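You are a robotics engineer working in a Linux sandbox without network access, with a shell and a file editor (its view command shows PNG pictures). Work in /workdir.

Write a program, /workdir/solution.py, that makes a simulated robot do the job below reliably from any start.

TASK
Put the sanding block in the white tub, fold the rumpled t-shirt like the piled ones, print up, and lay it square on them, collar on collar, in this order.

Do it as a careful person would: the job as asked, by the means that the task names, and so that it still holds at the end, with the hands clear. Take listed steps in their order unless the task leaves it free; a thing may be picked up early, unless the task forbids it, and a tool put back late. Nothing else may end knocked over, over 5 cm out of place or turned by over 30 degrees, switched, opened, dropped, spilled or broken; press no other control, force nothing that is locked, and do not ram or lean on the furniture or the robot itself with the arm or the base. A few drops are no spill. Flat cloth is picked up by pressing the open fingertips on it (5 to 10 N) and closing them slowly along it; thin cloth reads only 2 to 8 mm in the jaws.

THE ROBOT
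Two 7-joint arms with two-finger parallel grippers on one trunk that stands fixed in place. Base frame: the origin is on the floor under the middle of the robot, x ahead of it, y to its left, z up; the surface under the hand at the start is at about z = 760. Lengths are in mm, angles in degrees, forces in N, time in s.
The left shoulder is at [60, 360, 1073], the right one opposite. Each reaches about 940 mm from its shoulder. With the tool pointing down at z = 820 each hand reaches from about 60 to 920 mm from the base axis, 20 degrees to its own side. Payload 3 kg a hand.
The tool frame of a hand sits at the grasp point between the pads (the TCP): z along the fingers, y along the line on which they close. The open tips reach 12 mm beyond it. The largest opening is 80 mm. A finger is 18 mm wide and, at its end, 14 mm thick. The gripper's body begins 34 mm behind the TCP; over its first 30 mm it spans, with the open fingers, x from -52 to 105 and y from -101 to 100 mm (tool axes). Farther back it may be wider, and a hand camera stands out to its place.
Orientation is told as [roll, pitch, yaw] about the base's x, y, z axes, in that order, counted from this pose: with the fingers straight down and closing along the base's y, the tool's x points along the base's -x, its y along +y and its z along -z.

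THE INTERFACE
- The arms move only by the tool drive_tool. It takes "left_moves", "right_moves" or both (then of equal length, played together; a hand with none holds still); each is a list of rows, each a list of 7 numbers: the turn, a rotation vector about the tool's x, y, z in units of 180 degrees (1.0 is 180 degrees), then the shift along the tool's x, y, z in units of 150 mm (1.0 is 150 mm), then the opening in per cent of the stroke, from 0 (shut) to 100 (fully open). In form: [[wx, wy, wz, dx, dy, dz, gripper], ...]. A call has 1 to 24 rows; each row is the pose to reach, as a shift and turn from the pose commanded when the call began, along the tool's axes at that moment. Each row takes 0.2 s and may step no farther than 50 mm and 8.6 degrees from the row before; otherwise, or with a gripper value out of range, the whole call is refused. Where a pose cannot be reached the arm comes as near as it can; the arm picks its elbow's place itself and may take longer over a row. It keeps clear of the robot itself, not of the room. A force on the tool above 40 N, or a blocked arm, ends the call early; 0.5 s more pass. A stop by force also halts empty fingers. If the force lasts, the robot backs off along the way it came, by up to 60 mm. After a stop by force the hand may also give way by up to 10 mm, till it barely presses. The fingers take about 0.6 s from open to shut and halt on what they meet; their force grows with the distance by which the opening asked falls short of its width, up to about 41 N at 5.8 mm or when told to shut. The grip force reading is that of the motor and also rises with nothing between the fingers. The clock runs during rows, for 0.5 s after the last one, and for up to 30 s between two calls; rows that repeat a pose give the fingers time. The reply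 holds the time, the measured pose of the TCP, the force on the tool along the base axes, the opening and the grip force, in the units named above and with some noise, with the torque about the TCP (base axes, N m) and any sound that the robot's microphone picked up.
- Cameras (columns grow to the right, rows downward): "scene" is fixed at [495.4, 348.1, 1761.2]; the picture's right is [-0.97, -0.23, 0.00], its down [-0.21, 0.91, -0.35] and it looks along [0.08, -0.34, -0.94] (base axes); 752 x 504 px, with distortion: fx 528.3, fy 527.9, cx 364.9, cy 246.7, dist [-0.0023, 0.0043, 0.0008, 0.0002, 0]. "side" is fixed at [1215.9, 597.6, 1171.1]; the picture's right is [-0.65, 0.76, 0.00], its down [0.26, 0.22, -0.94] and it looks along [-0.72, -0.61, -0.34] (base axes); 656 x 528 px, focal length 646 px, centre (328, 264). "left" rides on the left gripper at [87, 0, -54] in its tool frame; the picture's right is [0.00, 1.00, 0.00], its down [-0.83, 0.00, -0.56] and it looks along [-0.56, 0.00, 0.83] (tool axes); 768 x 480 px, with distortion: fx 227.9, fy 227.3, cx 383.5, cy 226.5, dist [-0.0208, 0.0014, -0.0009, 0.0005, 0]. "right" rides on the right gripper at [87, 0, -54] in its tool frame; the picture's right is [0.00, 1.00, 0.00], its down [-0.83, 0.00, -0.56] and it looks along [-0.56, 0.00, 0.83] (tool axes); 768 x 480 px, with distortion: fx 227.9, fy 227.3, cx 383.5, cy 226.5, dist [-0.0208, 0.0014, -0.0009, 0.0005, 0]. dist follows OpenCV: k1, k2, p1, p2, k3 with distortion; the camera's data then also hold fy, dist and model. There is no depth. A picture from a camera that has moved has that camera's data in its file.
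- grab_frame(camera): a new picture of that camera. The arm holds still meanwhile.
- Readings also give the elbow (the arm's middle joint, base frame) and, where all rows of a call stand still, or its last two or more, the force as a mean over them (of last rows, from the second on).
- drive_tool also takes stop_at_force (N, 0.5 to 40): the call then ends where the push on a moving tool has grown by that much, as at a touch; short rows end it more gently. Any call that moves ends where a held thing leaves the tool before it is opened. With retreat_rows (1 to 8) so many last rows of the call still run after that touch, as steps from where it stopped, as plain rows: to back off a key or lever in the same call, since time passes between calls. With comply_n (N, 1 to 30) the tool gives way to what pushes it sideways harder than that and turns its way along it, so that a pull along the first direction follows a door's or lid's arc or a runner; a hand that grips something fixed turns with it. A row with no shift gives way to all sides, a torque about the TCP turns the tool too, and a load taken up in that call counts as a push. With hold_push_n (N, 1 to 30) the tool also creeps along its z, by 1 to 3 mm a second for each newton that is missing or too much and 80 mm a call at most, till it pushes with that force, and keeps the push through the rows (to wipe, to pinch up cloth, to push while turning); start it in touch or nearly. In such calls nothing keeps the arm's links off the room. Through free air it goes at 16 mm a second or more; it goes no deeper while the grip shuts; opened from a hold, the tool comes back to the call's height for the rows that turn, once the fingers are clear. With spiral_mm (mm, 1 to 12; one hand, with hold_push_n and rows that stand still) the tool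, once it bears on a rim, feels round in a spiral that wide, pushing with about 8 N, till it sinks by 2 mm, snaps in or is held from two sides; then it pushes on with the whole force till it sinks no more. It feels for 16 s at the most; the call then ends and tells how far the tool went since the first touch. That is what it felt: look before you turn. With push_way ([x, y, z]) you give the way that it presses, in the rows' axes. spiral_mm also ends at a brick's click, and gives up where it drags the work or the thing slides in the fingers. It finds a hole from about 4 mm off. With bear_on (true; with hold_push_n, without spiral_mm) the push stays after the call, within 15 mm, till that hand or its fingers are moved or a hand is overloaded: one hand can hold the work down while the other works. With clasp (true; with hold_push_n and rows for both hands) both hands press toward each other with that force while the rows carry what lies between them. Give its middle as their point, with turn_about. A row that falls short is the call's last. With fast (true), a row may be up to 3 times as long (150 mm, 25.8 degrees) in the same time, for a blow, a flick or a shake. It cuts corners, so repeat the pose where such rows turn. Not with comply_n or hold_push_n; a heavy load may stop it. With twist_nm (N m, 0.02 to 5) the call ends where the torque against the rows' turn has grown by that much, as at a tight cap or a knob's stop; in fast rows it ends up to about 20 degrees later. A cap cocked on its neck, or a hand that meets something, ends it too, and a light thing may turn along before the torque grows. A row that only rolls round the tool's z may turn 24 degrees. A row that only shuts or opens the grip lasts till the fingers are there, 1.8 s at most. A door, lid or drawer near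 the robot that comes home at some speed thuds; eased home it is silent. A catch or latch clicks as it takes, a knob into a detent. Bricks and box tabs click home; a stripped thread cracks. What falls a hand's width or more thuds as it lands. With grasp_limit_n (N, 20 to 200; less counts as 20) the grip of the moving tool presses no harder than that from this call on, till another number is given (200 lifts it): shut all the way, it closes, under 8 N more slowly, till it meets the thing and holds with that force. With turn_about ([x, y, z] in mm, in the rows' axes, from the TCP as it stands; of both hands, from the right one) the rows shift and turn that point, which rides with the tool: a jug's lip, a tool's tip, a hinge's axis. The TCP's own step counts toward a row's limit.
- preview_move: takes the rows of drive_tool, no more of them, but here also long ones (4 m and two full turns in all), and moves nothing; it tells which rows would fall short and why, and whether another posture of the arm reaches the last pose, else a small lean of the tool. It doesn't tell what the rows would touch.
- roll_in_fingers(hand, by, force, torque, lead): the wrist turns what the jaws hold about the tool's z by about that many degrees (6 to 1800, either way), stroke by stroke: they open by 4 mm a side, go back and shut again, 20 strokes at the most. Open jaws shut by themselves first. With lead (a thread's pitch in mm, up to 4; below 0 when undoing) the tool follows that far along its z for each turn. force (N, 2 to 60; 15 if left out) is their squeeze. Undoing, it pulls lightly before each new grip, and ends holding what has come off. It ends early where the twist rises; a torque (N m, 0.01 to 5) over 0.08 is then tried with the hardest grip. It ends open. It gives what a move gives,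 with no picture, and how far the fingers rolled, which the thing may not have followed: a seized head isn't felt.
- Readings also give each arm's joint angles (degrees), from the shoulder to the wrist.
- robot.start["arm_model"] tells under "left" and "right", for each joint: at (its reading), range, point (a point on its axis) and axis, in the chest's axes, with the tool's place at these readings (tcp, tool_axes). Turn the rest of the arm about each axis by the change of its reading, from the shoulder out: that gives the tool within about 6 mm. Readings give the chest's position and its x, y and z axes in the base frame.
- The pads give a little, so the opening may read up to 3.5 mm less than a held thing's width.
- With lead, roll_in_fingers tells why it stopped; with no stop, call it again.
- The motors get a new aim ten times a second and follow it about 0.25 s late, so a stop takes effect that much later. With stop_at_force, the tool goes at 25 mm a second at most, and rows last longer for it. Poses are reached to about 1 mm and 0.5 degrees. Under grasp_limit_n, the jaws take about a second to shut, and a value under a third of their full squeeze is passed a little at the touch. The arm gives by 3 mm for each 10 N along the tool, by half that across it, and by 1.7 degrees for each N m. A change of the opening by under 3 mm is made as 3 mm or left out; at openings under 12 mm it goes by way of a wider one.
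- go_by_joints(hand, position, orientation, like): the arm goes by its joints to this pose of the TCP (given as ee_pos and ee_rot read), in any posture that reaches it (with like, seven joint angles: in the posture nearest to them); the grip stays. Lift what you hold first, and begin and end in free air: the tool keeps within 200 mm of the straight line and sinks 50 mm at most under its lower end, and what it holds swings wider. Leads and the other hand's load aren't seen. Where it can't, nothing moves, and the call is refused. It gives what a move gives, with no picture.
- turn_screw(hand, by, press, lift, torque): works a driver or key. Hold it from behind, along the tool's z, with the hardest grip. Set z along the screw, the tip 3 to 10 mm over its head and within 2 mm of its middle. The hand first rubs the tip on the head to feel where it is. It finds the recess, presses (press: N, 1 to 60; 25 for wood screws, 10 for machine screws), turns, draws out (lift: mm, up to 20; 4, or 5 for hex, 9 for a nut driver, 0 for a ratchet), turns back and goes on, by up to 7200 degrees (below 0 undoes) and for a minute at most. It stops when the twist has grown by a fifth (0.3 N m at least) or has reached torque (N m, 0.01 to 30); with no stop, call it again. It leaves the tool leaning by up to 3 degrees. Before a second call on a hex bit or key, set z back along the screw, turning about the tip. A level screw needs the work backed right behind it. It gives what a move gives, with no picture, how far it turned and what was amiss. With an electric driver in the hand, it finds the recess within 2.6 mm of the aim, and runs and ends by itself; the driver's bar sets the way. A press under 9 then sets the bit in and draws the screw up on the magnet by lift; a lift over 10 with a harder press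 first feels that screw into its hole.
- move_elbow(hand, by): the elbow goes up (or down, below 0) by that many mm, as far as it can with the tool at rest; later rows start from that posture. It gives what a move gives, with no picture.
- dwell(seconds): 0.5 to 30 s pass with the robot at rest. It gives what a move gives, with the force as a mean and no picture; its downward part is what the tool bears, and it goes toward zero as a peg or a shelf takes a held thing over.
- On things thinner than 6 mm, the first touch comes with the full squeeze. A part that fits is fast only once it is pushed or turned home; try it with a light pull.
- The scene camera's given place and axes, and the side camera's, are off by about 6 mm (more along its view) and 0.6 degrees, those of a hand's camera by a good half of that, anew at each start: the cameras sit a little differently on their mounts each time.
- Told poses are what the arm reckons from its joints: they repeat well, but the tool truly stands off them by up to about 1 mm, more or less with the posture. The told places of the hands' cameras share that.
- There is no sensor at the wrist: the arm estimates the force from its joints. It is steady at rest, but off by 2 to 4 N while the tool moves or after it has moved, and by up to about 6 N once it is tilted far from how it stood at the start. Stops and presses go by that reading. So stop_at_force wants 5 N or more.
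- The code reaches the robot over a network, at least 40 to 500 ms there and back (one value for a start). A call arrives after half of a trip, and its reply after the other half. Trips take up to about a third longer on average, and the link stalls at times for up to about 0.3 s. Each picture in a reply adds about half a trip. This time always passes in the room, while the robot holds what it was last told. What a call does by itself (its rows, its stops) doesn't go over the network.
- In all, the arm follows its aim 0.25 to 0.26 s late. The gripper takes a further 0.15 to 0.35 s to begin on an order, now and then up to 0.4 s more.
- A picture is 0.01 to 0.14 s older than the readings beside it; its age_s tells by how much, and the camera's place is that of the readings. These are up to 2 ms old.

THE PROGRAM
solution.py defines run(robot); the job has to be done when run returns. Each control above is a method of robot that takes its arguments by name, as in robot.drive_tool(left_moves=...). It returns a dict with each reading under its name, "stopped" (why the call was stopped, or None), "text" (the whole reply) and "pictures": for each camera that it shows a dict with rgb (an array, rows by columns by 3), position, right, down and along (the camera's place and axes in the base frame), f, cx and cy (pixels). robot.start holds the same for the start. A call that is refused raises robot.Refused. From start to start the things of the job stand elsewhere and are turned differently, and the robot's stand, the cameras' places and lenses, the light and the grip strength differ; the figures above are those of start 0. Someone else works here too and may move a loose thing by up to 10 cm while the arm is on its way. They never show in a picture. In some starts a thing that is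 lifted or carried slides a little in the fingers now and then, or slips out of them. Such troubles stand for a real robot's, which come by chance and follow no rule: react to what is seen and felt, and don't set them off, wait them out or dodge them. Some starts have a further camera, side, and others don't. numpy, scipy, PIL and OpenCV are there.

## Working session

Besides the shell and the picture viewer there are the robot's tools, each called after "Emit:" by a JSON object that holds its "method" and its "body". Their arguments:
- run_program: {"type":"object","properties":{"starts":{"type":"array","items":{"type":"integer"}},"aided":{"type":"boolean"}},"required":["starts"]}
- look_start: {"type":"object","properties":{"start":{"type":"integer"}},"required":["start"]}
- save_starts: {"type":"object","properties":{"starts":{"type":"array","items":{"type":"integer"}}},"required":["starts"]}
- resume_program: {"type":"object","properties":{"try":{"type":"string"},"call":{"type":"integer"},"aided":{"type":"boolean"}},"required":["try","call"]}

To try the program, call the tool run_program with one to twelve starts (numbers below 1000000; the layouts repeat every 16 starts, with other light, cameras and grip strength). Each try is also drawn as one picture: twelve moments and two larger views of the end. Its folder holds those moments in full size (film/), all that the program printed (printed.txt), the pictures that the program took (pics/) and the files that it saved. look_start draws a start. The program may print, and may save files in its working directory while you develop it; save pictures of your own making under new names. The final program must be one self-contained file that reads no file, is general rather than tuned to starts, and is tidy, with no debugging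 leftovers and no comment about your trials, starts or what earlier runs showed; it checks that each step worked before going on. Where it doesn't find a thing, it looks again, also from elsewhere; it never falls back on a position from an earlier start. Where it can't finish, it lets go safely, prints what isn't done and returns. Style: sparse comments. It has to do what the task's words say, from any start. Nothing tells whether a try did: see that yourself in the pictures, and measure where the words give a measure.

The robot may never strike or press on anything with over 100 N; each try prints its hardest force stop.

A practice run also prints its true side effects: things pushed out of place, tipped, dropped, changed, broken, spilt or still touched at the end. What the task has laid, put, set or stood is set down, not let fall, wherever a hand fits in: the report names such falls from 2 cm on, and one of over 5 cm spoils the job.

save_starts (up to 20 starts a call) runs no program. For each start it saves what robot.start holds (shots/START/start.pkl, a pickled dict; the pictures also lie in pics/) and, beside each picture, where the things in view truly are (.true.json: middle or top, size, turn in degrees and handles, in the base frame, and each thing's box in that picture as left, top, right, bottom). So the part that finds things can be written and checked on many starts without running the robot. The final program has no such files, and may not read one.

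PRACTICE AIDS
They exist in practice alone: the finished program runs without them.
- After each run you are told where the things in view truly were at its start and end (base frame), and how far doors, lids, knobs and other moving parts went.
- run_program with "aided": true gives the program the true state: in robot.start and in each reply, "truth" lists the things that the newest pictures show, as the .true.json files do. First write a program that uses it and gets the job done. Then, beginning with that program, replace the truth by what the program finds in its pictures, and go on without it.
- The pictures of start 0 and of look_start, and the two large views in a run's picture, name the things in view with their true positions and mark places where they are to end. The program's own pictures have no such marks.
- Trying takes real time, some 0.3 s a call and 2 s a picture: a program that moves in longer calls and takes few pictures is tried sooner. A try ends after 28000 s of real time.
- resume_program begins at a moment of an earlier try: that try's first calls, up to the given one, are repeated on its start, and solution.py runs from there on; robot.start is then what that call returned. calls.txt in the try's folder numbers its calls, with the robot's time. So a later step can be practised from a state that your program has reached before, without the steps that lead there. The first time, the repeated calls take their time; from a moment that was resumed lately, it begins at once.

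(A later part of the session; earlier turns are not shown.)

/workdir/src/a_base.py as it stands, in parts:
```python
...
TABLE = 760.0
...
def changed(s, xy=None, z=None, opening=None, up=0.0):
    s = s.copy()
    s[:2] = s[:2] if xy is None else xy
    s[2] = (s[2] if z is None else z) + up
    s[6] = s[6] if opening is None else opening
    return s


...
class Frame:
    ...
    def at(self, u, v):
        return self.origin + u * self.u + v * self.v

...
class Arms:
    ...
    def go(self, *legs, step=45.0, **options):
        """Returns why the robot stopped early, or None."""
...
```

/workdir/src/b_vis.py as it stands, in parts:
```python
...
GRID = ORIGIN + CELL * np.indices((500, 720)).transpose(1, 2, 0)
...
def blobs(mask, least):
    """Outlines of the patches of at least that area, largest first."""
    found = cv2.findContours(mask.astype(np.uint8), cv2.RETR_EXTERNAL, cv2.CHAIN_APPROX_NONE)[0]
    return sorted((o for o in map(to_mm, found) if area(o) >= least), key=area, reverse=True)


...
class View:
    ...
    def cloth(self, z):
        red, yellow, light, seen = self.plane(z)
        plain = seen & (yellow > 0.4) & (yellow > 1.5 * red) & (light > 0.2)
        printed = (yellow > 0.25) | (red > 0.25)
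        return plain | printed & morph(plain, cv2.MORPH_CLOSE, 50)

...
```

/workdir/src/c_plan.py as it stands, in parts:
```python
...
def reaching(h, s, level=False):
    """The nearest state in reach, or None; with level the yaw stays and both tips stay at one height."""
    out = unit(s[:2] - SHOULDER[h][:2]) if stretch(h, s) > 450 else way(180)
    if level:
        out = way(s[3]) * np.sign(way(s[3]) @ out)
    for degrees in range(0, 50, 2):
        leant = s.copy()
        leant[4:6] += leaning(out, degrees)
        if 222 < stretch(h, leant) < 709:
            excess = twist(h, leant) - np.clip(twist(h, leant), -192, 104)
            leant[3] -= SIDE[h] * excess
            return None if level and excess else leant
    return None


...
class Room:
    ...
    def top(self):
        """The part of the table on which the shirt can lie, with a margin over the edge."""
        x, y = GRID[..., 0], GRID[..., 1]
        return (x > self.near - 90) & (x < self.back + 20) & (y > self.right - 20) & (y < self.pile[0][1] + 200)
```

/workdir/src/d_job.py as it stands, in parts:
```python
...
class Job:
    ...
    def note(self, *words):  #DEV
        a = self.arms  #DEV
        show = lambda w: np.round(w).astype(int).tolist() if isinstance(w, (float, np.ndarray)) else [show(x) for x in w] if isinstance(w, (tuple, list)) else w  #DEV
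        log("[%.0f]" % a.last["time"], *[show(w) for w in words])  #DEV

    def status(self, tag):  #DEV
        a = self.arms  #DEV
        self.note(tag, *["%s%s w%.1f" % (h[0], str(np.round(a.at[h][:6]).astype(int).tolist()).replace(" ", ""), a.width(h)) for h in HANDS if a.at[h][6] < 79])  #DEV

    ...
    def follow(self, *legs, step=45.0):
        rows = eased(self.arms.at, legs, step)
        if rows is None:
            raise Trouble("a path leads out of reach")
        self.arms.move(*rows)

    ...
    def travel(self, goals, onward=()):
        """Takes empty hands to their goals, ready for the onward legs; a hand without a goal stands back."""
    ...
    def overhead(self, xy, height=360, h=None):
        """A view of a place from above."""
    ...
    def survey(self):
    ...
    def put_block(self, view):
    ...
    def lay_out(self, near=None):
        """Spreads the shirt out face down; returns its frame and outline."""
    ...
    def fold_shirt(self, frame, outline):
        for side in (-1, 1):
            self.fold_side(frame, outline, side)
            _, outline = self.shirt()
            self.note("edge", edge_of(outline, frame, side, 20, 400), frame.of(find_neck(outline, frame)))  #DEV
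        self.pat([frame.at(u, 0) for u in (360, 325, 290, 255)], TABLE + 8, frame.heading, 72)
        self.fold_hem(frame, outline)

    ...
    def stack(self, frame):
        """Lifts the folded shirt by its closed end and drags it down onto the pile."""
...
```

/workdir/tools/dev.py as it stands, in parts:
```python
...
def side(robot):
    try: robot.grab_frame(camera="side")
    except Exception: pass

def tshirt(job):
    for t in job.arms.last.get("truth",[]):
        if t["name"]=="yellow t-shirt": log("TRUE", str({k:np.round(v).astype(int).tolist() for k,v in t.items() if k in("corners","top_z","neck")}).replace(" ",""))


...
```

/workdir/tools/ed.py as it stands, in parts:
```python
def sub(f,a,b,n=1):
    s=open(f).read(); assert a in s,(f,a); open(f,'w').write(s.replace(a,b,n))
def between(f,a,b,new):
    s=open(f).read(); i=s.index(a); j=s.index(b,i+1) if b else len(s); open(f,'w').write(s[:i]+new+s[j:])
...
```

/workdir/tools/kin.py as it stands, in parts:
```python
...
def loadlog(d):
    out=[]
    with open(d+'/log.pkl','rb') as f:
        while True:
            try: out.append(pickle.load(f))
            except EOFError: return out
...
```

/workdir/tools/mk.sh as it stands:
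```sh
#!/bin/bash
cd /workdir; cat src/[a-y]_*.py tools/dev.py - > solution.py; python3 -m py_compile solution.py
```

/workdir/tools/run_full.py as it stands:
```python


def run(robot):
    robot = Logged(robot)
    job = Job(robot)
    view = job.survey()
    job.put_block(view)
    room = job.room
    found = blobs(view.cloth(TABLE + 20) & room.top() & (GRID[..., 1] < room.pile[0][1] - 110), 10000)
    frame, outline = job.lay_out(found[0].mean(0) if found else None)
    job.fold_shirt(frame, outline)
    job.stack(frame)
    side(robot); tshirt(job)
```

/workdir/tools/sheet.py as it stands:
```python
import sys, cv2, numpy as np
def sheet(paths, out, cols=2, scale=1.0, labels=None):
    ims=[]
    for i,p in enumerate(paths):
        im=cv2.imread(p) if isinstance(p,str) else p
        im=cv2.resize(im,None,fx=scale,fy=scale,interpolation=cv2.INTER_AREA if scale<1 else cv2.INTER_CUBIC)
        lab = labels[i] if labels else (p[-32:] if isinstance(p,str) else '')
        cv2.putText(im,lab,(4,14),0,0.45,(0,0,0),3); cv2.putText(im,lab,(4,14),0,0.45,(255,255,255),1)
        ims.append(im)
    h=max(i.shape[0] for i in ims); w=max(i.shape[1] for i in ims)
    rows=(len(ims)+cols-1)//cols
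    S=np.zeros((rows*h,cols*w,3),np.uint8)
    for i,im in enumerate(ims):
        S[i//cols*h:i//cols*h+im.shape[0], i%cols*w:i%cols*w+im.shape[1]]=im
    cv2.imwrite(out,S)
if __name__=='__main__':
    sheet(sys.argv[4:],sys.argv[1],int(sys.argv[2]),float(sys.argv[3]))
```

```bash
cd /workdir && head -c 29000 src/d_job.py
```

```text
LEVEL = np.zeros(2)
PARKING = {"left": ((380, 360, 1130), (300, 640, 1130)), "right": ((380, -360, 1130), (560, -390, 1130), (420, -370, 1350))}


class Job:
    def __init__(self, robot):
        self.arms = Arms(robot)
        self.room = None

    def note(self, *words):  #DEV
        a = self.arms  #DEV
        show = lambda w: np.round(w).astype(int).tolist() if isinstance(w, (float, np.ndarray)) else [show(x) for x in w] if isinstance(w, (tuple, list)) else w  #DEV
        log("[%.0f]" % a.last["time"], *[show(w) for w in words])  #DEV

    def status(self, tag):  #DEV
        a = self.arms  #DEV
        self.note(tag, *["%s%s w%.1f" % (h[0], str(np.round(a.at[h][:6]).astype(int).tolist()).replace(" ", ""), a.width(h)) for h in HANDS if a.at[h][6] < 79])  #DEV

    # Moving about

    def follow(self, *legs, step=45.0):
        rows = eased(self.arms.at, legs, step)
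        if rows is None:
            raise Trouble("a path leads out of reach")
        self.arms.move(*rows)

    def settle(self, legs):
        """Sets the elbows so that the arms get through these legs upright and clear of the wall."""
        arms = self.arms
        rows = [dict(arms.at)] + [{**arms.at, **row} for row in eased(arms.at, legs, 45) or []]
        for h in HANDS:
            posture, _ = arms.linkage[h].course([row[h] for row in rows], self.room.wall, arms.joints(h))
            if posture is not None:
                log("{%s %.0f>%.0f}" % (h[0], np.degrees(arms.joints(h)[2]), np.degrees(posture[2])), end=" ")  #DEV
                arms.swivel(h, posture)

    def travel(self, goals, onward=()):
        """Takes empty hands to their goals, ready for the onward legs; a hand without a goal stands back."""
        arms, room = self.arms, self.room
        leave, options = aloft(arms.at), []
        apart = {h: state((460, 260 * SIDE[h]), TABLE + 280, 0, 80) for h in HANDS}
        for ends in itertools.product(*([goals[h]] if h in goals else [state(p, p[2], 0, 80) for p in PARKING[h]] for h in HANDS)):
            end = dict(zip(HANDS, ends))
            over, high = aloft(end)[::-1]
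            there = room.margin(arms, over, [high, end, *onward])
            for middle in ([over], [apart, over]) if there > 0 else ():
                margin = min(there, room.margin(arms, leave[-1], middle))
                options.append((margin - 2 * len(options), margin, middle, [high, end]))
                if margin >= min(there, 20):
                    break
            if options and options[-1][1] >= 20:
                break
        _, margin, middle, descent = max(options, key=lambda o: o[0], default=(0, -1, None, None))
        if margin < 20: log("{m%.0f}" % margin, end=" ")  #DEV
        if margin < 0:
            raise Blocked("the arms have no room for that move")
        self.follow(*leave)
        self.settle(middle)
        self.follow(*middle)
        self.settle([*descent, *onward])
        self.follow(*descent)

    def overhead(self, xy, height=360, h=None):
        """A view of a place from above."""
        h = h or ("left" if xy[1] > 60 else "right")
        for tilt in (20, 12, 4, -4):
            s = state((xy[0] + 40 - 7 * (20 - tilt), xy[1]), TABLE + height, 0, 80, leaning((-1, 0), tilt))
            if stretch(h, s) < 700:
                break
        self.travel({h: s})
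        return self.arms.look(h)

    def survey(self):
        table = tub = pile = None
        for x, y, height, tilt in ((480, 215, 520, 17), (600, 260, 400, 10), (430, 180, 580, 17), (520, 300, 330, 0)):
            self.follow({h: state((x, y * SIDE[h]), TABLE + height, 0, 80, leaning((-1, 0), tilt)) for h in HANDS})
            views = {h: self.arms.look(h) for h in HANDS}
            table = table or find_table(views["right"])
            if table:
                region = (GRID[..., 0] > table[0]) & (GRID[..., 0] < table[2] + 100) & (GRID[..., 1] > table[1] + 450)
                for view in views.values():
                    tub, pile = tub or find_tub(view, region), pile or find_pile(view, region)
                self.note("survey", table, tub, pile)  #DEV
                if tub and pile:
                    self.room = Room(table, tub, pile)
                    return views["right"]
        raise Trouble("the table, the tub and the pile were not all found")

    def holds(self, h):
        return self.arms.at[h][6] == 0 and self.arms.width(h) > 0.6

    def let_go(self, brush=LEVEL, opening=22):
        """Opens the shut hands and lifts them, first brushing the pinched edge flat."""
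        at = {h: changed(s, opening=opening) for h, s in self.arms.at.items() if s[6] < opening}
        if at:
            self.arms.go(at)
            self.follow({h: changed(s, xy=s[:2] + brush, up=5) for h, s in at.items()},
                        {h: changed(s, xy=s[:2] + 1.5 * brush, up=50) for h, s in at.items()}, step=16)

    def free_hands(self):
        """Sets down what the hands still hold after a mishap."""
        self.let_go()

    # The sanding block

    def block_path(self, h, block, spots):
        """Pick and place states that keep the block level, for the best of the (place, yaw, height) spots."""
        centre, yaw, size = block
        z = TABLE + size[2] - 11

        def cost(s):
            near = reaching(h, s, level=True)
            return np.inf if near is None or gap(near, s) > 0 else self.room.risk([{h: changed(s, up=100)}, {h: s}], hollow=True)

        options = []
        for tilt, (grip_yaw, _) in itertools.product(range(-18, 19, 6), yaws(h, yaw)):
            pick = state(centre, z, grip_yaw, min(80, size[1] + 25), leaning(way(grip_yaw), tilt))
            base = cost(pick) + abs(tilt)
            for rank, (xy, spot_yaw, rise) in enumerate(spots if base < np.inf else []):
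                place = state(xy, z + rise, spot_yaw, 0, leaning(way(spot_yaw), tilt))
                options.append((base + cost(place) + rank + abs(grip_yaw - spot_yaw) / 30, pick, place))
        best = min(options, key=lambda o: o[0], default=(np.inf,))
        return best[1:] if best[0] < np.inf else None

    def tub_spots(self):
        centre, yaw = self.room.tub
        yaw = wrap(yaw + 90, 180)
        return [(centre + way(yaw) * d, yaw, 4) for d in (24, 16, 8)]

    def relay_spots(self, view):
        """Free places where the right hand can leave the block for the left."""
        taken = morph(view.cloth(TABLE + 5), cv2.MORPH_DILATE, 150)
        room = self.room
        places = [np.array([x, y]) for x in np.arange(room.near + 100, room.back - 80, 40) for y in np.arange(-260, 60, 40)]
        places = [p for p in places if not sample(taken, p[None])[0] and room.clearance(state(p, TIP, -30, 80)) > 30]
        places.sort(key=lambda p: gap(p, SHOULDER["left"][:2]))
        return [(p, angle_of(p - SHOULDER["left"][:2]), 0) for p in places[:4]]

    def grip_block(self, h, block, spots):
        """Picks the block up; returns the state in which to set it down."""
        arms = self.arms
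        for _ in range(4):
            path = self.block_path(h, block, spots)
            if path is None:
                raise Trouble("the block is out of reach")
            self.travel({h: changed(path[0], up=75)}, [{h: changed(s, z=CRUISE)} for s in path])
            seen = find_block(arms.look(h), self.room.top())
            self.note("block", block[:2], "close", seen and seen[:2])  #DEV
            if seen is None:
                raise Trouble("the block is no longer where it was")
            moved, block = gap(seen[0], block[0]) > 12 or abs(wrap(seen[1] - block[1], 180)) > 12, seen
            if not moved:
                break
        path = self.block_path(h, block, spots)
        if moved or path is None:
            raise Trouble("the block does not stay in reach")
        pick, place = path
        if abs(pick[3] - arms.at[h][3]) > 30:
            self.travel({h: changed(pick, up=75)})
        arms.move({h: changed(pick, up=40)}, {h: pick}, step=15)
        arms.go({h: changed(pick, opening=0)})
        self.status("block gripped")  #DEV
        if abs(arms.width(h) - block[2][1] + 2) > 6:
            arms.go({h: changed(arms.at[h], opening=80)})
            raise Trouble("the fingers did not close on the block")
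        self.follow({h: changed(pick, z=CRUISE + 10, opening=0)}, step=30)
        return place

    def over_tub(self, h, place):
        """Checks from above where the tub is; returns the state that sets the held block into it."""
        room = self.room
        for back, height in ((50, 250), (110, 330)):
            self.follow({h: changed(place, xy=room.tub[0] - [back, 0], z=TABLE + height)}, step=35)
            tub = find_tub(self.arms.look(h), np.linalg.norm(GRID - room.tub[0], axis=2) < 330)
            self.note("tub close", tub)  #DEV
            if tub:
                room.tub = tub
                break
        tilt = -place[4:6] @ across(way(place[3]))
        options = [reaching(h, state(xy, place[2], yaw, 0, leaning(way(yaw), tilt))) for xy, yaw, _ in self.tub_spots()]
        return max((s for s in options if s is not None), key=lambda s: room.clearance(s, hollow=True), default=place)

    def set_block(self, h, place):
        """Lowers the held block till it touches, and lets go only if that is at the right height."""
        arms = self.arms
        self.follow({h: changed(place, z=CRUISE + 10)}, {h: changed(place, up=30)}, step=25)
        stopped = arms.go({h: changed(place, up=-8)}, stop_at_force=6)
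        self.status("block down %s" % (stopped or "")[:30])  #DEV
        if arms.at[h][2] > place[2] + 14:
            raise Trouble("the block met something on the way down")
        arms.go({h: changed(arms.at[h], opening=min(80, arms.width(h) + 18))})
        self.follow({h: changed(arms.at[h], z=CRUISE)}, step=30)

    def put_block(self, view):
        room = self.room
        for attempt in range(8):
            block = find_block(view, room.top() | filled(rectangle(*room.tub, *TUB[:2])))
            if block is None:
                view = self.overhead((room.near + 250, room.right + 300 * (1 + attempt % 3)), 420)
                continue
            offset = (block[0] - room.tub[0]) @ np.array([way(room.tub[1]), across(way(room.tub[1]))]).T
            if (np.abs(offset) < np.array(TUB[:2]) / 2 - 20).all():
                return
            try:
                if self.block_path("left", block, self.tub_spots()):
                    place = self.grip_block("left", block, self.tub_spots())
                    self.set_block("left", self.over_tub("left", place))
                    view = self.overhead(room.tub[0] - [110, 0], h="left")
                else:
                    self.set_block("right", self.grip_block("right", block, self.relay_spots(view)))
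                    view = self.arms.look("right")
            except Trouble as trouble:
                print("block:", trouble)
                self.free_hands()
                view = self.overhead(block[0], 420)
        raise Trouble("the sanding block is not in the tub")

    # Laying the shirt out

    def shirt(self, near=None):
        """An overhead view with the whole shirt in it, and its outline."""
        room = self.room
        middle = np.array([room.near + 220, room.right + 420])
        for xy, height in ((middle if near is None else near, 360), (middle, 480), (middle + [60, 200], 480), (middle - [0, 150], 480)):
            view = self.overhead(xy, height)
            pile = view.shadow(rectangle(*room.pile, PILE[0] + 36, PILE[1] + 30), TABLE + 9, TABLE + PILE[2], TABLE + 5)
            outline = find_shirt(view, room.top() & ~filled(pile))
            if outline is not None:
                return view, outline
        raise Trouble("the shirt is not in sight")

    def approach(self, plans):
        """Hovers over the start of the first plan that the arms have room for, and returns its legs."""
        for legs in itertools.islice(plans, 8):
            try:
                self.travel({h: changed(s, up=70) for h, s in legs[0].items()}, legs)
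                return legs
            except Blocked:
                pass
        raise Blocked("the hands cannot get there")

    def pinch(self, plans, outline=None):
        """Pinches the cloth after a close look that it still lies as the outline says; returns the legs to follow."""
        arms = self.arms
        goals, *legs = self.approach(plans)
        for h, s in goals.items():
            view = arms.look(h)
            cloth, seen = view.cloth(TABLE + 8), view.plane(TABLE + 8)[3]
            radius = np.linalg.norm(GRID - s[:2], axis=2)
            wrong = ~cloth[seen & (radius < 8)] if outline is None else (cloth != inside(outline))[seen & (radius < 45)]
            log("%s off %.2f" % (h[0], wrong.mean()), end=" ")  #DEV
            if wrong.size and wrong.mean() > (0.7 if outline is None else 0.27):
                raise Trouble("the shirt has moved")
        arms.move({h: changed(s, up=8) for h, s in goals.items()}, step=25)
        still = {h: arms.at[h] for h in goals}
        arms.go(still, still, still, {h: changed(s, opening=0) for h, s in still.items()}, hold_push_n=7)
        self.status("pinched")  #DEV
        if not all(self.holds(h) for h in goals):
            raise Trouble("a pinch took no cloth")
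        return legs

    def spread_by_tips(self, outline):
        """Lifts the heap by its two farthest tips, pulls them apart and drags it down flat."""
        arms, room = self.arms, self.room
        tips = dict(zip(HANDS, sorted(farthest_pair(outline), key=lambda p: -p[1])))
        grips = {h: grip_point(outline, tips[h], 17) for h in HANDS}

        def held(h, x, z, span):
            return state((room.near + x, room.right + 410 + SIDE[h] * span / 2), TABLE + z, 0, 0)

        span = max(gap(*tips.values()), 290)
        plans = room.plans({h: (xy, angle_of(out), 90, 42, LEVEL) for h, (xy, out) in grips.items()},
                           lambda h, s: [changed(s, up=120, opening=0), held(h, 200, 440, span)])
        self.follow(*self.pinch(plans), step=35)
        stopped = arms.go({h: held(h, 200, 440, 560) for h in HANDS}, stop_at_force=7)
        span = gap(arms.at["left"][:2], arms.at["right"][:2]) - 20
        self.status("taut %.0f %s" % (span + 20, (stopped or "")[30:60]))  #DEV
        if not all(self.holds(h) for h in HANDS):
            raise Trouble("the shirt slipped from a hand")
        path = ((200, 440), (400, 340), (420, 300), (390, 250), (120, 30))
        self.follow(*[{h: held(h, x, z, span) for h in HANDS} for x, z in path], step=35)
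        self.let_go()

    def hang_by_hem(self, outline, hem):
        """Lifts the shirt by the corners of its hem and drags it down flat, collar toward the robot."""
        room, frame = self.room, hem_frame(hem)
        points = {h: frame.at(15, SIDE[h] * (gap(*hem) / 2 - 12)) for h in HANDS}
        span = np.clip(gap(*points.values()), 262, 282)
        y = min(room.tub[0][1] - TUB[0] / 2 - 255, room.pile[0][1] - 385)
        x = np.clip(750, room.near + 385, room.near + 408)

        def onward(h, s):
            turn = s[3] - wrap(frame.heading)
            path = ((280, 480), (370, 470), (370, 430), (335, 370), (80, 70), (0, 20))
            return [changed(s, up=40, opening=0), changed(s, xy=s[:2] + 60 * frame.u, up=190, opening=0)] + [
                state((x - back, y + SIDE[h] * span / 2), TABLE + z, turn, 0) for back, z in path]

        plans = room.plans({h: (points[h], frame.heading + 90, 90, 30, LEVEL) for h in HANDS}, onward)
        self.follow(*self.pinch(plans, outline), step=30)
        self.let_go()

    def lay_out(self, near=None):
        """Spreads the shirt out face down; returns its frame and outline."""
        for _ in range(8):
            view, outline = self.shirt(near)
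            near = None
            hem = find_hem(view, outline)
            frame = hem and lies_flat(outline, hem)
            self.note("lay_out", hem, frame and frame.heading)  #DEV
            try:
                if frame:
                    return frame, outline
                if hem:
                    self.hang_by_hem(outline, hem)
                else:
                    self.spread_by_tips(outline)
            except Trouble as trouble:
                print("spreading:", trouble)
                self.free_hands()
        raise Trouble("the shirt could not be spread out")

    # Folding

    def fold(self, wishes, ends, brush, outline):
        """Pinches the cloth and takes it over an arch to the ends, each (place, height, lean, sway)."""
        def onward(h, s):
            xy, z, lean, sway = ends[h]
            return arch(s, state(xy, TABLE + z, s[3], 0, lean), 0.42 * gap(xy, s[:2]), sway)

        self.follow(*self.pinch(self.room.plans(wishes, onward), outline), step=24)
        self.status("folded")  #DEV
        self.let_go(brush)

    def fold_side(self, frame, outline, side):
        """Folds one side onto the back: its own hand takes the hem, the other one the sleeve."""
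        u, v = frame.of(outline)
        corner = np.array([25, edge_of(outline, frame, side, 25, 25)[0] - 10])
        score = side * v + 0.55 * u
        sleeve = np.array([u, side * v])[:, score > score.max() - 3].mean(1) - [8, 11]
        own, other = HANDS[::side]
        wishes = {own: (frame.at(corner[0], side * corner[1]), frame.heading + 90, 30, 26, LEVEL),
                  other: (frame.at(sleeve[0], side * sleeve[1]), frame.heading + 90, 90, 28, LEVEL)}
        ends = {own: (frame.at(corner[0], side * (2 * 102 - corner[1])), 22, LEVEL, LEVEL),
                other: (frame.at(sleeve[0], side * (2 * 114 - sleeve[1])), 32, LEVEL, leaning(side * frame.v, 18))}
        self.fold(wishes, ends, -20 * side * frame.v, outline)

    def fold_hem(self, frame, outline):
        """Folds the lower half of the strip onto the upper one."""
        u, v = frame.of(outline)
        wishes, ends = {}, {}
        for h in HANDS:
            out = SIDE[h] * (edge_of(outline, frame, SIDE[h], 20, 20)[0] - 18)
            edge = u[np.abs(v - out) < 8].min()
            wishes[h] = (frame.at(edge + 12, out), frame.heading, 45, 36, leaning(frame.u, 4))
            ends[h] = (frame.at(u.max() - 38 - edge, out), 55, leaning(-frame.v, 15 * (h == "left")), LEVEL)
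        self.fold(wishes, ends, 8 * frame.u, outline)

    def pat(self, spots, floor, heading, opening):
        """Presses the cloth flat with the fingertips."""
        paths = []
        for h, turn in itertools.product(HANDS, (0, 90, -90)):
            states = [reaching(h, state(xy, floor + 12, heading + turn, opening), level=True) for xy in spots]
            if all(s is not None for s in states):
                paths.append((max(np.linalg.norm(s[4:6]) for s in states) + abs(turn) / 10, h, states))
        if paths:
            _, h, states = min(paths, key=lambda p: p[0])
            self.travel({h: changed(states[0], up=70)}, [{h: s} for s in states])
            stopped = self.arms.go(*[{h: changed(s, up=up)} for s in states for up in (36, 36, 0, 0, 36)], step=48)
            self.status("patted %s" % stopped)  #DEV
            self.follow({h: changed(self.arms.at[h], up=40)})

    def fold_shirt(self, frame, outline):
        for side in (-1, 1):
            self.fold_side(frame, outline, side)
            _, outline = self.shirt()
            self.note("edge", edge_of(outline, frame, side, 20, 400), frame.of(find_neck(outline, frame)))  #DEV
        self.pat([frame.at(u, 0) for u in (360, 325, 290, 255)], TABLE + 8, frame.heading, 72)
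        self.fold_hem(frame, outline)

    # Stacking

    def stack(self, frame):
        """Lifts the folded shirt by its closed end and drags it down onto the pile."""
        room, arms = self.room, self.arms
        view = self.overhead(room.pile[0], 340, "left")
        room.pile = find_pile(view, np.linalg.norm(GRID - room.pile[0], axis=2) < 260) or room.pile
        self.note("pile", room.pile)  #DEV
        view, _ = self.shirt(frame.at(260, 0))
        outline = find_shirt(view, room.top() & (GRID[..., 1] < room.pile[0][1] - 130), TABLE + 20)
        u, v = frame.of(outline)
        sides = v[u < u.min() + 70].max(), v[u < u.min() + 70].min()
        middle, half = np.mean(sides), (sides[0] - sides[1]) / 2 - 22
        ends = {h: u[np.abs(v - middle - SIDE[h] * half) < 8].min() for h in HANDS}
        self.note("packet", ends["left"], ends["right"], u.max(), sides)  #DEV
        pile = Frame(room.pile[0] - way(room.pile[1]) * PILE[0] / 2, room.pile[1])

        def onward(h, s):
            turn = s[3] + wrap(pile.heading - frame.heading)
            path = [state(s[:2] + d * frame.u, TABLE + z, s[3], 0) for d, z in ((10, 80), (50, 170), (80, 250), (80, 320))]
            return path + [state(pile.at(-d, SIDE[h] * half), TABLE + PILE[2] + z, turn, 0, leaning(-pile.u, lean))
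                           for d, z, lean in ((225, 270, 0), (225, 195, 0), (150, 170, 0), (68, 108, 0), (20, 32, 0))]

        wishes = {h: (frame.at(ends[h] + 12, middle + SIDE[h] * half), frame.heading, 30, 48, leaning(frame.u, 5)) for h in HANDS}
        legs = self.pinch(room.plans(wishes, onward))
        self.follow(*legs[:4], step=30)
        side(arms.robot)  #DEV
        self.follow(*legs[4:6], step=30)
        side(arms.robot)  #DEV
        self.follow(*legs[6:], step=30)
        self.status("laid")  #DEV
        self.let_go(18 * pile.u, 32)
        self.overhead(room.pile[0], 340, "left")  #DEV
        self.pat([pile.at(-d, v * (-1) ** k) for k, d in enumerate((18, 58, 98, 138)) for v in (44, -44)], TABLE + PILE[2] + 10, pile.heading, 30)
        self.overhead(room.pile[0], 340, "left")
```

```bash
cd /workdir && tail -c +29001 src/d_job.py
```

```text
(no output)
```

View /workdir/start0/pics/000_scene.png

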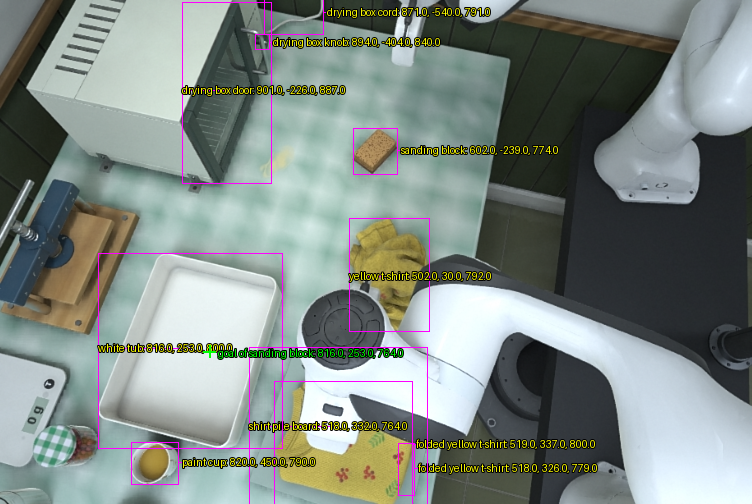

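```bash
cd /workdir && ls runs | tail -20; ls runs/034_start0 runs/034_start0/pics | head -60; cat runs/034_start0/dev.txt; cat tools/ov.py tools/sides.py tools/tr.py tools/fake.py tools/ed.py tools/run_stack.py
```

```text
025_start0
026_start0
027_start0
028_start0
030_start0
030_start13
030_start15
030_start2
030_start5
030_start9
031_start11
031_start9
032_start9
033_start0
033_start13
033_start15
033_start2
033_start5
033_start9
034_start0
runs/034_start0:
calls.txt
dev.txt
film
film.png
log.pkl
pics
printed.txt
solution.py

runs/034_start0/pics:
122_left.json
122_left.png
125_right.json
125_right.png
131_left.json
131_left.png
132_right.json
132_right.png
137_side.json
137_side.png
140_side.json
140_side.png
149_left.json
149_left.png
161_left.json
161_left.png
162_side.json
162_side.png
{l 67>0} [213] pile [[512, 336], 0]
[217] packet 236 229 437 [93, -106]
{l -7>10} {r 30>0} l off 0.00 r off 0.00 [232] pinched l[518,-91,780,-88,0,5] w7.1 r[530,-245,780,92,0,5] w6.2
[248] laid l[429,413,845,-90,0,0] w6.8 r[430,260,844,90,0,0] w6.2
{l -66>0} [276] patted None l[547,380,869,0,0,0] w30.1
TRUE {'corners':[[597,443,778],[384,434,823],[391,245,826],[584,229,811]],'top_z':839,'neck':[576,354,817]}
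# usage: ov.py RUN start[,start..] [last n] : orthos of the last n overhead pictures, centred on the loose shirt/pile
exec(open('/workdir/tools/u.py').read())
n=int(sys.argv[3]) if len(sys.argv)>3 else 4
half=int(sys.argv[4]) if len(sys.argv)>4 else 160
skip=int(sys.argv[5]) if len(sys.argv)>5 else 0
R=[]
for st in sys.argv[2].split(','):
    d='/workdir/runs/%03d_start%s'%(int(sys.argv[1]),st); ims=[]
    fs=[f for f in sorted(glob.glob(d+'/pics/*.png')) if ('left' in f or 'right' in f) and loadpic(f)['position'][2]>1090]
    for f in fs[len(fs)-n-skip:len(fs)-skip]:
        pic=loadpic(f); e=pic['position']; al=np.array(pic['along'])
        left='left' in f; z=835 if left else 778
        c=np.array([e[0]+(25 if left else 0),e[1]])
        rgb=ortho(pic,c[0]-330,c[0]+330,c[1]-250,c[1]+250,z=z,s=0.25,grid=False) if 0 else None
        v=View.__new__(View); v.picture=pic; v.eye=e
        P=np.stack(np.meshgrid(np.arange(c[0]-300,c[0]+300,6),np.arange(c[1]-200,c[1]+200,6)),-1).reshape(-1,2)
        uv=v.project(np.c_[P,np.full(len(P),z)]).round().astype(int).clip(0,[767,479]); col=pic['rgb'][uv[:,1],uv[:,0]].astype(float)+6
        m=np.log(col[:,1]/col[:,2])>0.45
        if m.any(): c=np.median(P[m],0).round()
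        im=ortho(pic,c[0]-half,c[0]+half,c[1]-half*0.9,c[1]+half*0.9,z=z,s=200/half); cv2.putText(im,st+':'+os.path.basename(f)[:5],(35,30),0,.5,(0,0,255),1); ims.append(im)
    R+=ims
H=max(i.shape[0] for i in R);W=max(i.shape[1] for i in R)
R=[np.pad(i,((0,H-i.shape[0]),(0,W-i.shape[1]),(0,0))) for i in R]
per=4 if n!=3 else 3
while len(R)%per: R.append(R[0]*0)
cv2.imwrite('/workdir/view/a.png',np.vstack([np.hstack(R[i:i+per]) for i in range(0,len(R),per)]))
# usage: sides.py RUN start x y z : appends crops of the side pictures under view/a.png
exec(open('/workdir/tools/u.py').read())
d='/workdir/runs/%03d_start%s'%(int(sys.argv[1]),sys.argv[2]); p=np.array([[float(v) for v in sys.argv[3:6]]]); sd=[]
for f in sorted(glob.glob(d+'/pics/*side.png'))[-4:]:
    if os.path.basename(f).startswith('000'): continue
    pic=loadpic(f); v=View.__new__(View); v.picture=pic; v.eye=pic['position']; uv=v.project(p)[0].astype(int)
    im=cv2.copyMakeBorder(cv2.imread(f),300,300,300,300,0)[uv[1]+300-170:uv[1]+300+70,uv[0]+300-120:uv[0]+300+120]
    sd.append(cv2.resize(im,None,fx=1.5,fy=1.5,interpolation=cv2.INTER_CUBIC))
a=cv2.imread('/workdir/view/a.png'); b=np.hstack(sd); W=max(a.shape[1],b.shape[1])
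cv2.imwrite('/workdir/view/a.png',np.vstack([np.pad(r,((0,0),(0,W-r.shape[1]),(0,0))) for r in (a,b)]))
exec(open('/workdir/tools/kin.py').read())
import sys
L=loadlog('/workdir/runs/%03d_start%s'%(int(sys.argv[1]),sys.argv[2])); t0=float(sys.argv[3]) if len(sys.argv)>3 else 0; last=None
for i,(name,kw,r) in enumerate(L):
    for t in r.get('truth',[]):
        if t['name']=='yellow t-shirt' and r.get('time',0)>=t0:
            oc=np.array(t['own_corners']+[t['neck']]).astype(int)
            if last is None or abs(oc-last).max()>3: print(i,round(r['time']),str(oc.tolist()).replace(' ',''),t['top_z'])
            last=oc
# kinematic stand-in for the robot, for planner checks
exec(open('/workdir/solution.py').read())
import pickle,time
np.set_printoptions(suppress=True,linewidth=200)
log=print
class Fake:
    Refused=ValueError
    def __init__(s,n):
        s.start=pickle.load(open(f'/workdir/shots/{n}/start.pkl','rb')); s.K={h:Linkage(s.start,h) for h in HANDS}; s.q={h:s.K[h].home.copy() for h in HANDS}; s.t=0; s.w={h:80. for h in HANDS}; s.roll=0
    def reply(s):
        r={'stopped':None,'text':'','time':s.t}
        for h in HANDS:
            p,T,_,_=s.K[h].pose(s.q[h]); r[h+'_ee_pos']=p.tolist(); r[h+'_ee_rot']=Rotation.from_matrix(T@DOWN).as_euler('xyz',degrees=True).tolist(); r[h+'_width']=max(s.w[h],3.); r[h+'_joint angles']=np.degrees(s.q[h]).tolist()
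        return r
    def drive_tool(s,**kw):
        for h in HANDS:
            if h+'_moves' in kw:
                p,T,_,_=s.K[h].pose(s.q[h])
                for m in kw[h+'_moves']:
                    G=T@Rotation.from_rotvec(np.array(m[:3])*np.pi).as_matrix(); g=p+T@np.array(m[3:6])*150
                    for _ in range(3):
                        tcp,tool,axis,point=s.K[h].pose(s.q[h]); J=np.vstack([np.cross(axis,tcp-point).T/1000,axis.T]); e=np.r_[(g-tcp)/1000,cv2.Rodrigues(G@tool.T)[0][:,0]]
                        s.q[h]=s.q[h]+J.T@np.linalg.solve(J@J.T+1e-5*np.eye(6),e)
                    s.w[h]=m[6]*.8; s.roll=max(s.roll,abs(np.degrees(s.q[h][2])))
                n=len(kw[h+'_moves'])
        s.t+=.2*n+.7
        return s.reply()
    def go_by_joints(s,hand,position,orientation,like):
        q=np.radians(like); a=s.K[hand].pose(s.q[hand]); m=s.K[hand].pose((q+s.q[hand])/2); b=s.K[hand].pose(q)
        if gap(a[0],b[0])>3 or gap(a[0],m[0])>25: print('[reset err %.0f swing %.0f]'%(gap(a[0],b[0]),gap(a[0],m[0])),end=' ')
        s.q[hand]=q; s.t+=1.5
        return s.reply()
def blind(job):
    def pinch(plans,outline=None):
        goals,*legs=job.approach(plans); job.arms.move({h:changed(s,opening=0) for h,s in goals.items()}); job.status('pinch'); return legs
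    job.pinch=pinch
    return job
def strip(f,e=(92,92),a=0,b=430):
    return np.array([f.at(u,v) for u in range(a,b+1,2) for v in (e[0],-e[1])]+[f.at(u,v) for v in range(-e[1],e[0]) for u in (a,b)])
def tee(f):
    P=[(0,152),(250,152),(260,165),(300,215),(370,225),(405,150),(430,55),(430,-55),(405,-150),(370,-225),(300,-215),(260,-165),(250,-152),(0,-152)]
    return even(np.array([f.at(*p) for p in P]),2)
HEMS={0:(770,-152),13:(805,-100),9:(730,-207),2:(622,-105),5:(630,-200),1:(730,-115),15:(618,-108)}
def sub(f,a,b,n=1):
    s=open(f).read(); assert a in s,(f,a); open(f,'w').write(s.replace(a,b,n))
def between(f,a,b,new):
    s=open(f).read(); i=s.index(a); j=s.index(b,i+1) if b else len(s); open(f,'w').write(s[:i]+new+s[j:])
A,B,C,D='src/a_base.py','src/b_vis.py','src/c_plan.py','src/d_job.py'


@guarded
def run(robot):
    job = dev_job(robot, 0)
    job.stack(Frame(np.array([768, -153.]), 2))
    side(robot); tshirt(job)
```

```bash
cd /workdir && python3 tools/ov.py 34 0 4 170 && python3 tools/sides.py 34 0 500 330 850; python3 tools/tr.py 34 0; cat tools/u.py; python3 - <<'E'
import pickle,json
exec(open('/workdir/tools/kin.py').read())
L=loadlog('/workdir/runs/034_start0')
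for t in L[-1][2]['truth']:
    if 'shirt' in t['name']: print(t)
E
```

```text
0 204 [[341,-95,710],[348,-230,738],[476,-245,774],[490,-161,768],[367,-169,762]] 804.0
1 206 [[337,-95,710],[348,-230,738],[476,-245,774],[490,-161,768],[367,-169,762]] 804.0
15 229 [[335,-95,711],[347,-229,738],[478,-248,768],[490,-160,768],[367,-169,762]] 796.0
16 232 [[333,-93,727],[342,-228,752],[485,-247,769],[497,-159,768],[375,-169,762]] 795.0
17 235 [[401,-57,857],[432,-248,868],[441,-247,1011],[445,-157,1030],[448,-156,901]] 1091.0
19 242 [[608,442,861],[639,281,877],[644,266,1016],[636,348,1038],[642,347,908]] 1102.0
20 243 [[596,450,787],[632,276,805],[638,265,940],[636,349,961],[639,347,831]] 1026.0
import json, sys, glob, os, re, time
sys.path.insert(0,'/workdir/tools')
from sheet import sheet
for _f in sorted(glob.glob('/workdir/src/[a-y]_*.py')): exec(compile(open(_f).read(),_f,'exec'))
def loadpic(p):
    d=json.load(open(p[:-4]+'.json'))
    for k in ('position','right','down','along','dist'):
        if k in d: d[k]=np.array(d[k],float)
    d['rgb']=cv2.imread(p)[:,:,::-1].copy()
    return d
def hand_of(pic):
    C=np.array([[0,1,0],[-.8266,0,-.5628],[-.5628,0,.8266]])
    R=np.array([pic['right'],pic['down'],pic['along']]).T@C
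    p=pic['position']-R@[87,0,-54]
    turn=Rotation.from_matrix(R@DOWN); up=turn.apply([0,0,1.])
    lean=across(unit(up[:2]))*np.degrees(np.arccos(np.clip(up[2],-1,1)))
    rest=Rotation.from_rotvec([*lean,0],degrees=True).inv()*turn
    return np.array([*p,angle_of(rest.apply([1.,0,0])),*lean,80])
def loadview(p,opening=80,tint=None):
    pic=loadpic(p); return View(pic,hand_of(pic),opening,tint)
def ortho(pic,x0,x1,y0,y1,z=765,s=1.0,grid=50):
    v=View.__new__(View); v.picture=pic; v.eye=pic['position']
    X,Y=np.meshgrid(np.arange(x1,x0,-1/s),np.arange(y1,y0,-1/s),indexing='ij')
    uv=v.project(np.stack([X,Y,np.full_like(X,z)],-1)).clip(-1e4,1e4).astype(np.float32)
    im=cv2.remap(pic['rgb'][:,:,::-1].copy(),uv[...,0],uv[...,1],cv2.INTER_CUBIC)
    if grid:
        for x in range(int(np.ceil(x0/grid))*grid,int(x1),grid):
            r=int((x1-x)*s); cv2.putText(im,str(x),(0,r+4),0,0.33,(255,0,0),1)
            for y in range(int(np.ceil(y0/grid))*grid,int(y1),grid):
                cv2.drawMarker(im,(int((y1-y)*s),r),(255,0,0),0,3)
        for y in range(int(np.ceil(y0/grid/2))*grid*2,int(y1),grid*2):
            cv2.putText(im,str(y),(int((y1-y)*s)-14,im.shape[0]-4),0,0.33,(255,0,0),1)
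    return im
class Canvas:
    def __init__(s,pic,x0,x1,y0,y1,z=765,k=1.0,grid=50):
        s.im=ortho(pic,x0,x1,y0,y1,z,k,grid); s.x1,s.y1,s.k=x1,y1,k
    def px(s,p):
        p=np.reshape(p,(-1,2)); return np.round(np.stack([(s.y1-p[:,1])*s.k,(s.x1-p[:,0])*s.k],-1)).astype(np.int32)
    def poly(s,p,c=(0,0,255),closed=True): cv2.polylines(s.im,[s.px(p)],closed,c,1)
    def dot(s,p,c=(0,0,255)):
        for q in s.px(p): cv2.circle(s.im,tuple(map(int,q)),3,c,-1)
# layout: door, tub(x,y,yaw), pile(x,y,yaw), block(x,y,yaw), sleeve A, sleeve B
LAY={0:((901,-226),(816,253,-90),(519,337,-92),(602,-239,-116),(540,-74),(456,112)),
1:((851,-176),(741,289,-89),(466,380,-90),(600,-246,151),(548,-118),(472,72)),
2:((751,-176),(663,292,-92),(369,390,-89),(482,-246,-100),(423,-30),(325,149)),
3:((851,-226),(745,255,-90),(467,303,-87),(608,-287,-28),(551,-70),(392,59)),
4:((901,-226),(795,255,-90),(515,327,-85),(609,-259,-31),(557,-52),(418,98)),
5:((751,-276),(650,198,-88),(369,226,-87),(478,-350,-111),(429,-116),(265,5)),
6:((751,-276),(660,198,-87),(369,170,-87),(525,-351,147),(390,-235),(289,-58)),
7:((851,-176),(745,305,-90),(469,358,-89),(592,-284,146),(535,-56),(412,107)),
8:((751,-176),(654,299,-90),(361,336,-89),(476,-308,-125),(501,-58),(333,59)),
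9:((851,-276),(758,199,-89),(473,224,-88),(620,-261,-91),(479,-114),(382,65)),
10:((751,-176),(647,288,-90),(373,357,-90),(478,-173,-7),(382,-114),(340,86)),
11:((851,-276),(745,205,-90),(464,281,-91),(571,-339,-101),(463,-218),(369,-37)),
12:((951,-176),(853,301,-91),(563,344,-88),(651,-205,-5),(597,-53),(486,118)),
13:((951,-176),(845,305,-90),(567,382,-87),(696,-160,127),(619,-31),(468,106)),
14:((951,-176),(845,298,-88),(568,312,-90),(706,-256,170),(643,-102),(489,31)),
15:((751,-176),(646,295,-87),(364,362,-91),(493,-201,-29),(409,2),(257,139))}
def startno(d): return int(d.split('start')[-1])
def runs(n): return sorted(glob.glob('/workdir/runs/%03d_*'%n),key=startno)
np.set_printoptions(precision=1,suppress=True,linewidth=200)

def loadlog(d):
    import pickle
    out=[]
    with open(d+'/log.pkl','rb') as f:
        while True:
            try: out.append(pickle.load(f))
            except EOFError: return out
{'name': 'shirt tub', 'top': [816.0, 253.0, 764.0], 'size': [294.0, 224.0], 'yaw': -90.0}
{'name': 'yellow t-shirt', 'centre': [474.0, 343.0, 818.0], 'corners': [[597.0, 443.0, 778.0], [384.0, 434.0, 823.0], [391.0, 245.0, 826.0], [584.0, 229.0, 811.0]], 'top_z': 839.0, 'own_corners': [[591.0, 437.0, 771.0], [588.0, 249.0, 837.0], [473.0, 257.0, 824.0], [444.0, 348.0, 823.0]], 'lies_open': 0.32, 'neck': [576.0, 354.0, 817.0]}
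{'name': 'folded yellow t-shirt', 'centre': [519.0, 337.0, 800.0], 'size': [189.0, 229.0, 21.0], 'yaw': -92.0, 'tilt': 0, 'foot_top_z': [790.0, 811.0]}
{'name': 'folded yellow t-shirt', 'centre': [518.0, 326.0, 779.0], 'size': [189.0, 229.0, 21.0], 'yaw': -94.0, 'tilt': 0, 'foot_top_z': [767.0, 791.0]}
{'name': 'shirt pile board', 'centre': [518.0, 332.0, 764.0], 'size': [240.0, 280.0, 9.0], 'yaw': -93.0, 'tilt': 0, 'foot_top_z': [760.0, 769.0]}Traceback (most recent call last):
  File "/workdir/tools/tr.py", line 8, in <module>
    if last is None or abs(oc-last).max()>3: print(i,round(r['time']),str(oc.tolist()).replace(' ',''),t['top_z'])
                                                           ~^^^^^^^^
KeyError: 'time'
```

View /workdir/view/a.png

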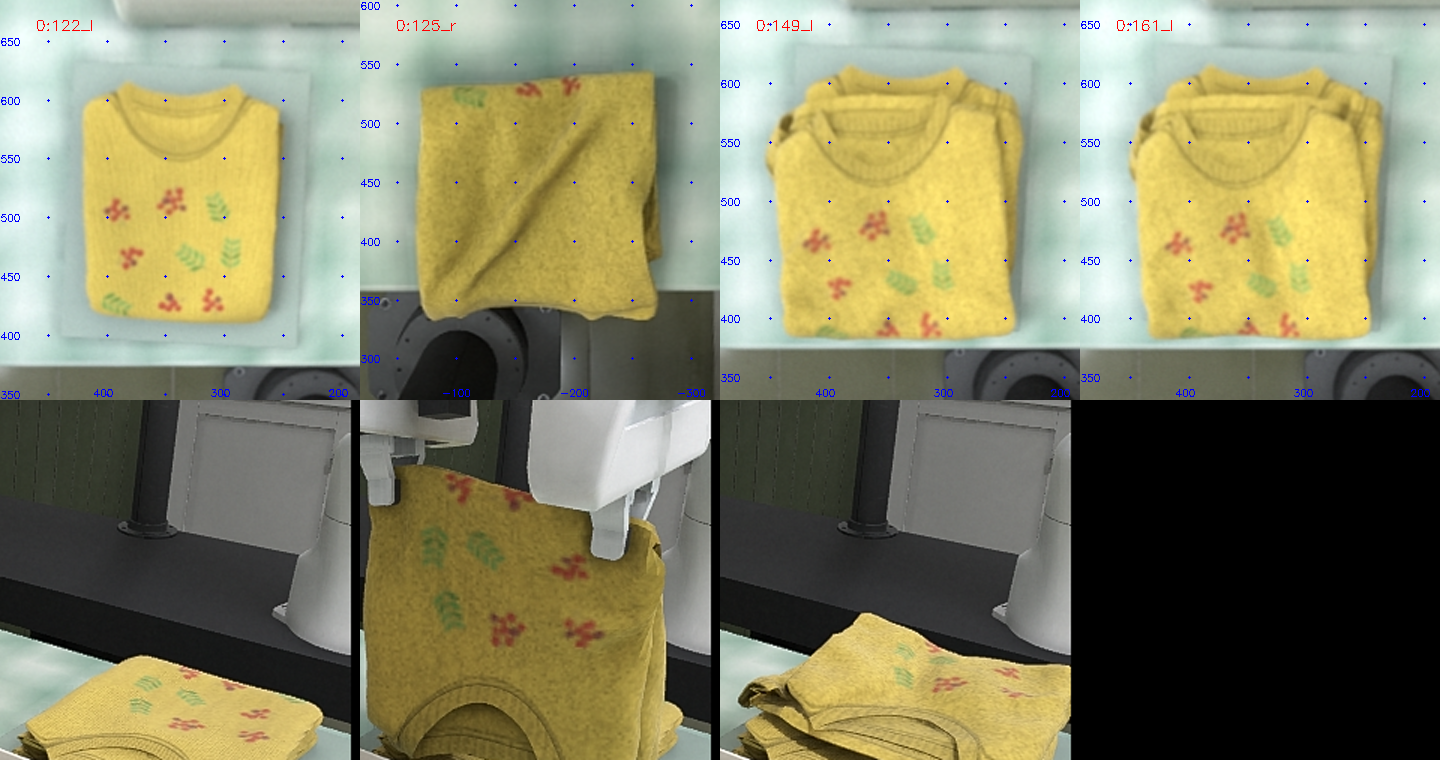

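```bash
cd /workdir && python3 - <<'E'
exec(open('tools/ed.py').read())
sub(D,"(2 * 102 - corner[1])","(2 * 96 - corner[1])")
sub(D,"(2 * 114 - sleeve[1])","(2 * 108 - sleeve[1])")
sub(D,"frame.at(u.max() - 38 - edge, out), 55,","frame.at(u.max() - 68 - edge, out), 50,")
sub(D,"((225, 270, 0), (225, 195, 0), (150, 170, 0), (68, 108, 0), (20, 32, 0))","((220, 270, 0), (220, 190, 0), (160, 165, 0), (88, 108, 0), (44, 32, 0))")
sub(C,"for degrees in range(0, 50, 2):","for degrees in range(0, 50 if level else 62, 2):")
between(D,"        if paths:\n            _, h, states = min(paths","    def fold_shirt",'''        for _, h, states in sorted(paths, key=lambda p: p[0]):
            try:
                self.travel({h: changed(states[0], up=70)}, [{h: s} for s in states])
            except Blocked:
                continue
            stopped = self.arms.go(*[{h: changed(s, up=up)} for s in states for up in (36, 36, 0, 0, 36)], step=48)
            self.status("patted %s" % stopped)  #DEV
            return self.follow({h: changed(self.arms.at[h], up=40)})

''')
sub(D,'''        self.note("packet", ends["left"], ends["right"], u.max(), sides)  #DEV
''','''        self.note("packet", ends["left"], ends["right"], u.max(), sides); tshirt(self)  #DEV
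''')
sub(D,'''        side(arms.robot)  #DEV
        self.follow(*legs[4:6], step=30)
        side(arms.robot)  #DEV
        self.follow(*legs[6:], step=30)
''','''        self.follow(*legs[4:], step=30)
''')
sub(D,'''        self.overhead(room.pile[0], 340, "left")  #DEV
''','')
sub('tools/dev.py','in("corners","top_z","neck")','in("corners","own_corners","top_z","neck")')
open('tools/run_full.py','w').write('''

@guarded
def run(robot):
    job = Job(robot)
    view = job.survey()
    job.put_block(view)
    room = job.room
    found = blobs(view.cloth(TABLE + 20) & room.top() & (GRID[..., 1] < room.pile[0][1] - 110), 10000)
    frame, outline = job.lay_out(found[0].mean(0) if found else None)
    job.fold_shirt(frame, outline)
    job.stack(frame)
    side(robot); tshirt(job)
''')
E
sed -i 's/if t\[.name.\]==.yellow t-shirt. and r.get(.time.,0)>=t0:/if t["name"]=="yellow t-shirt" and r.get("time",-1)>=t0:/' tools/tr.py
tools/mk.sh < tools/run_full.py
```

```text
(no output)
```

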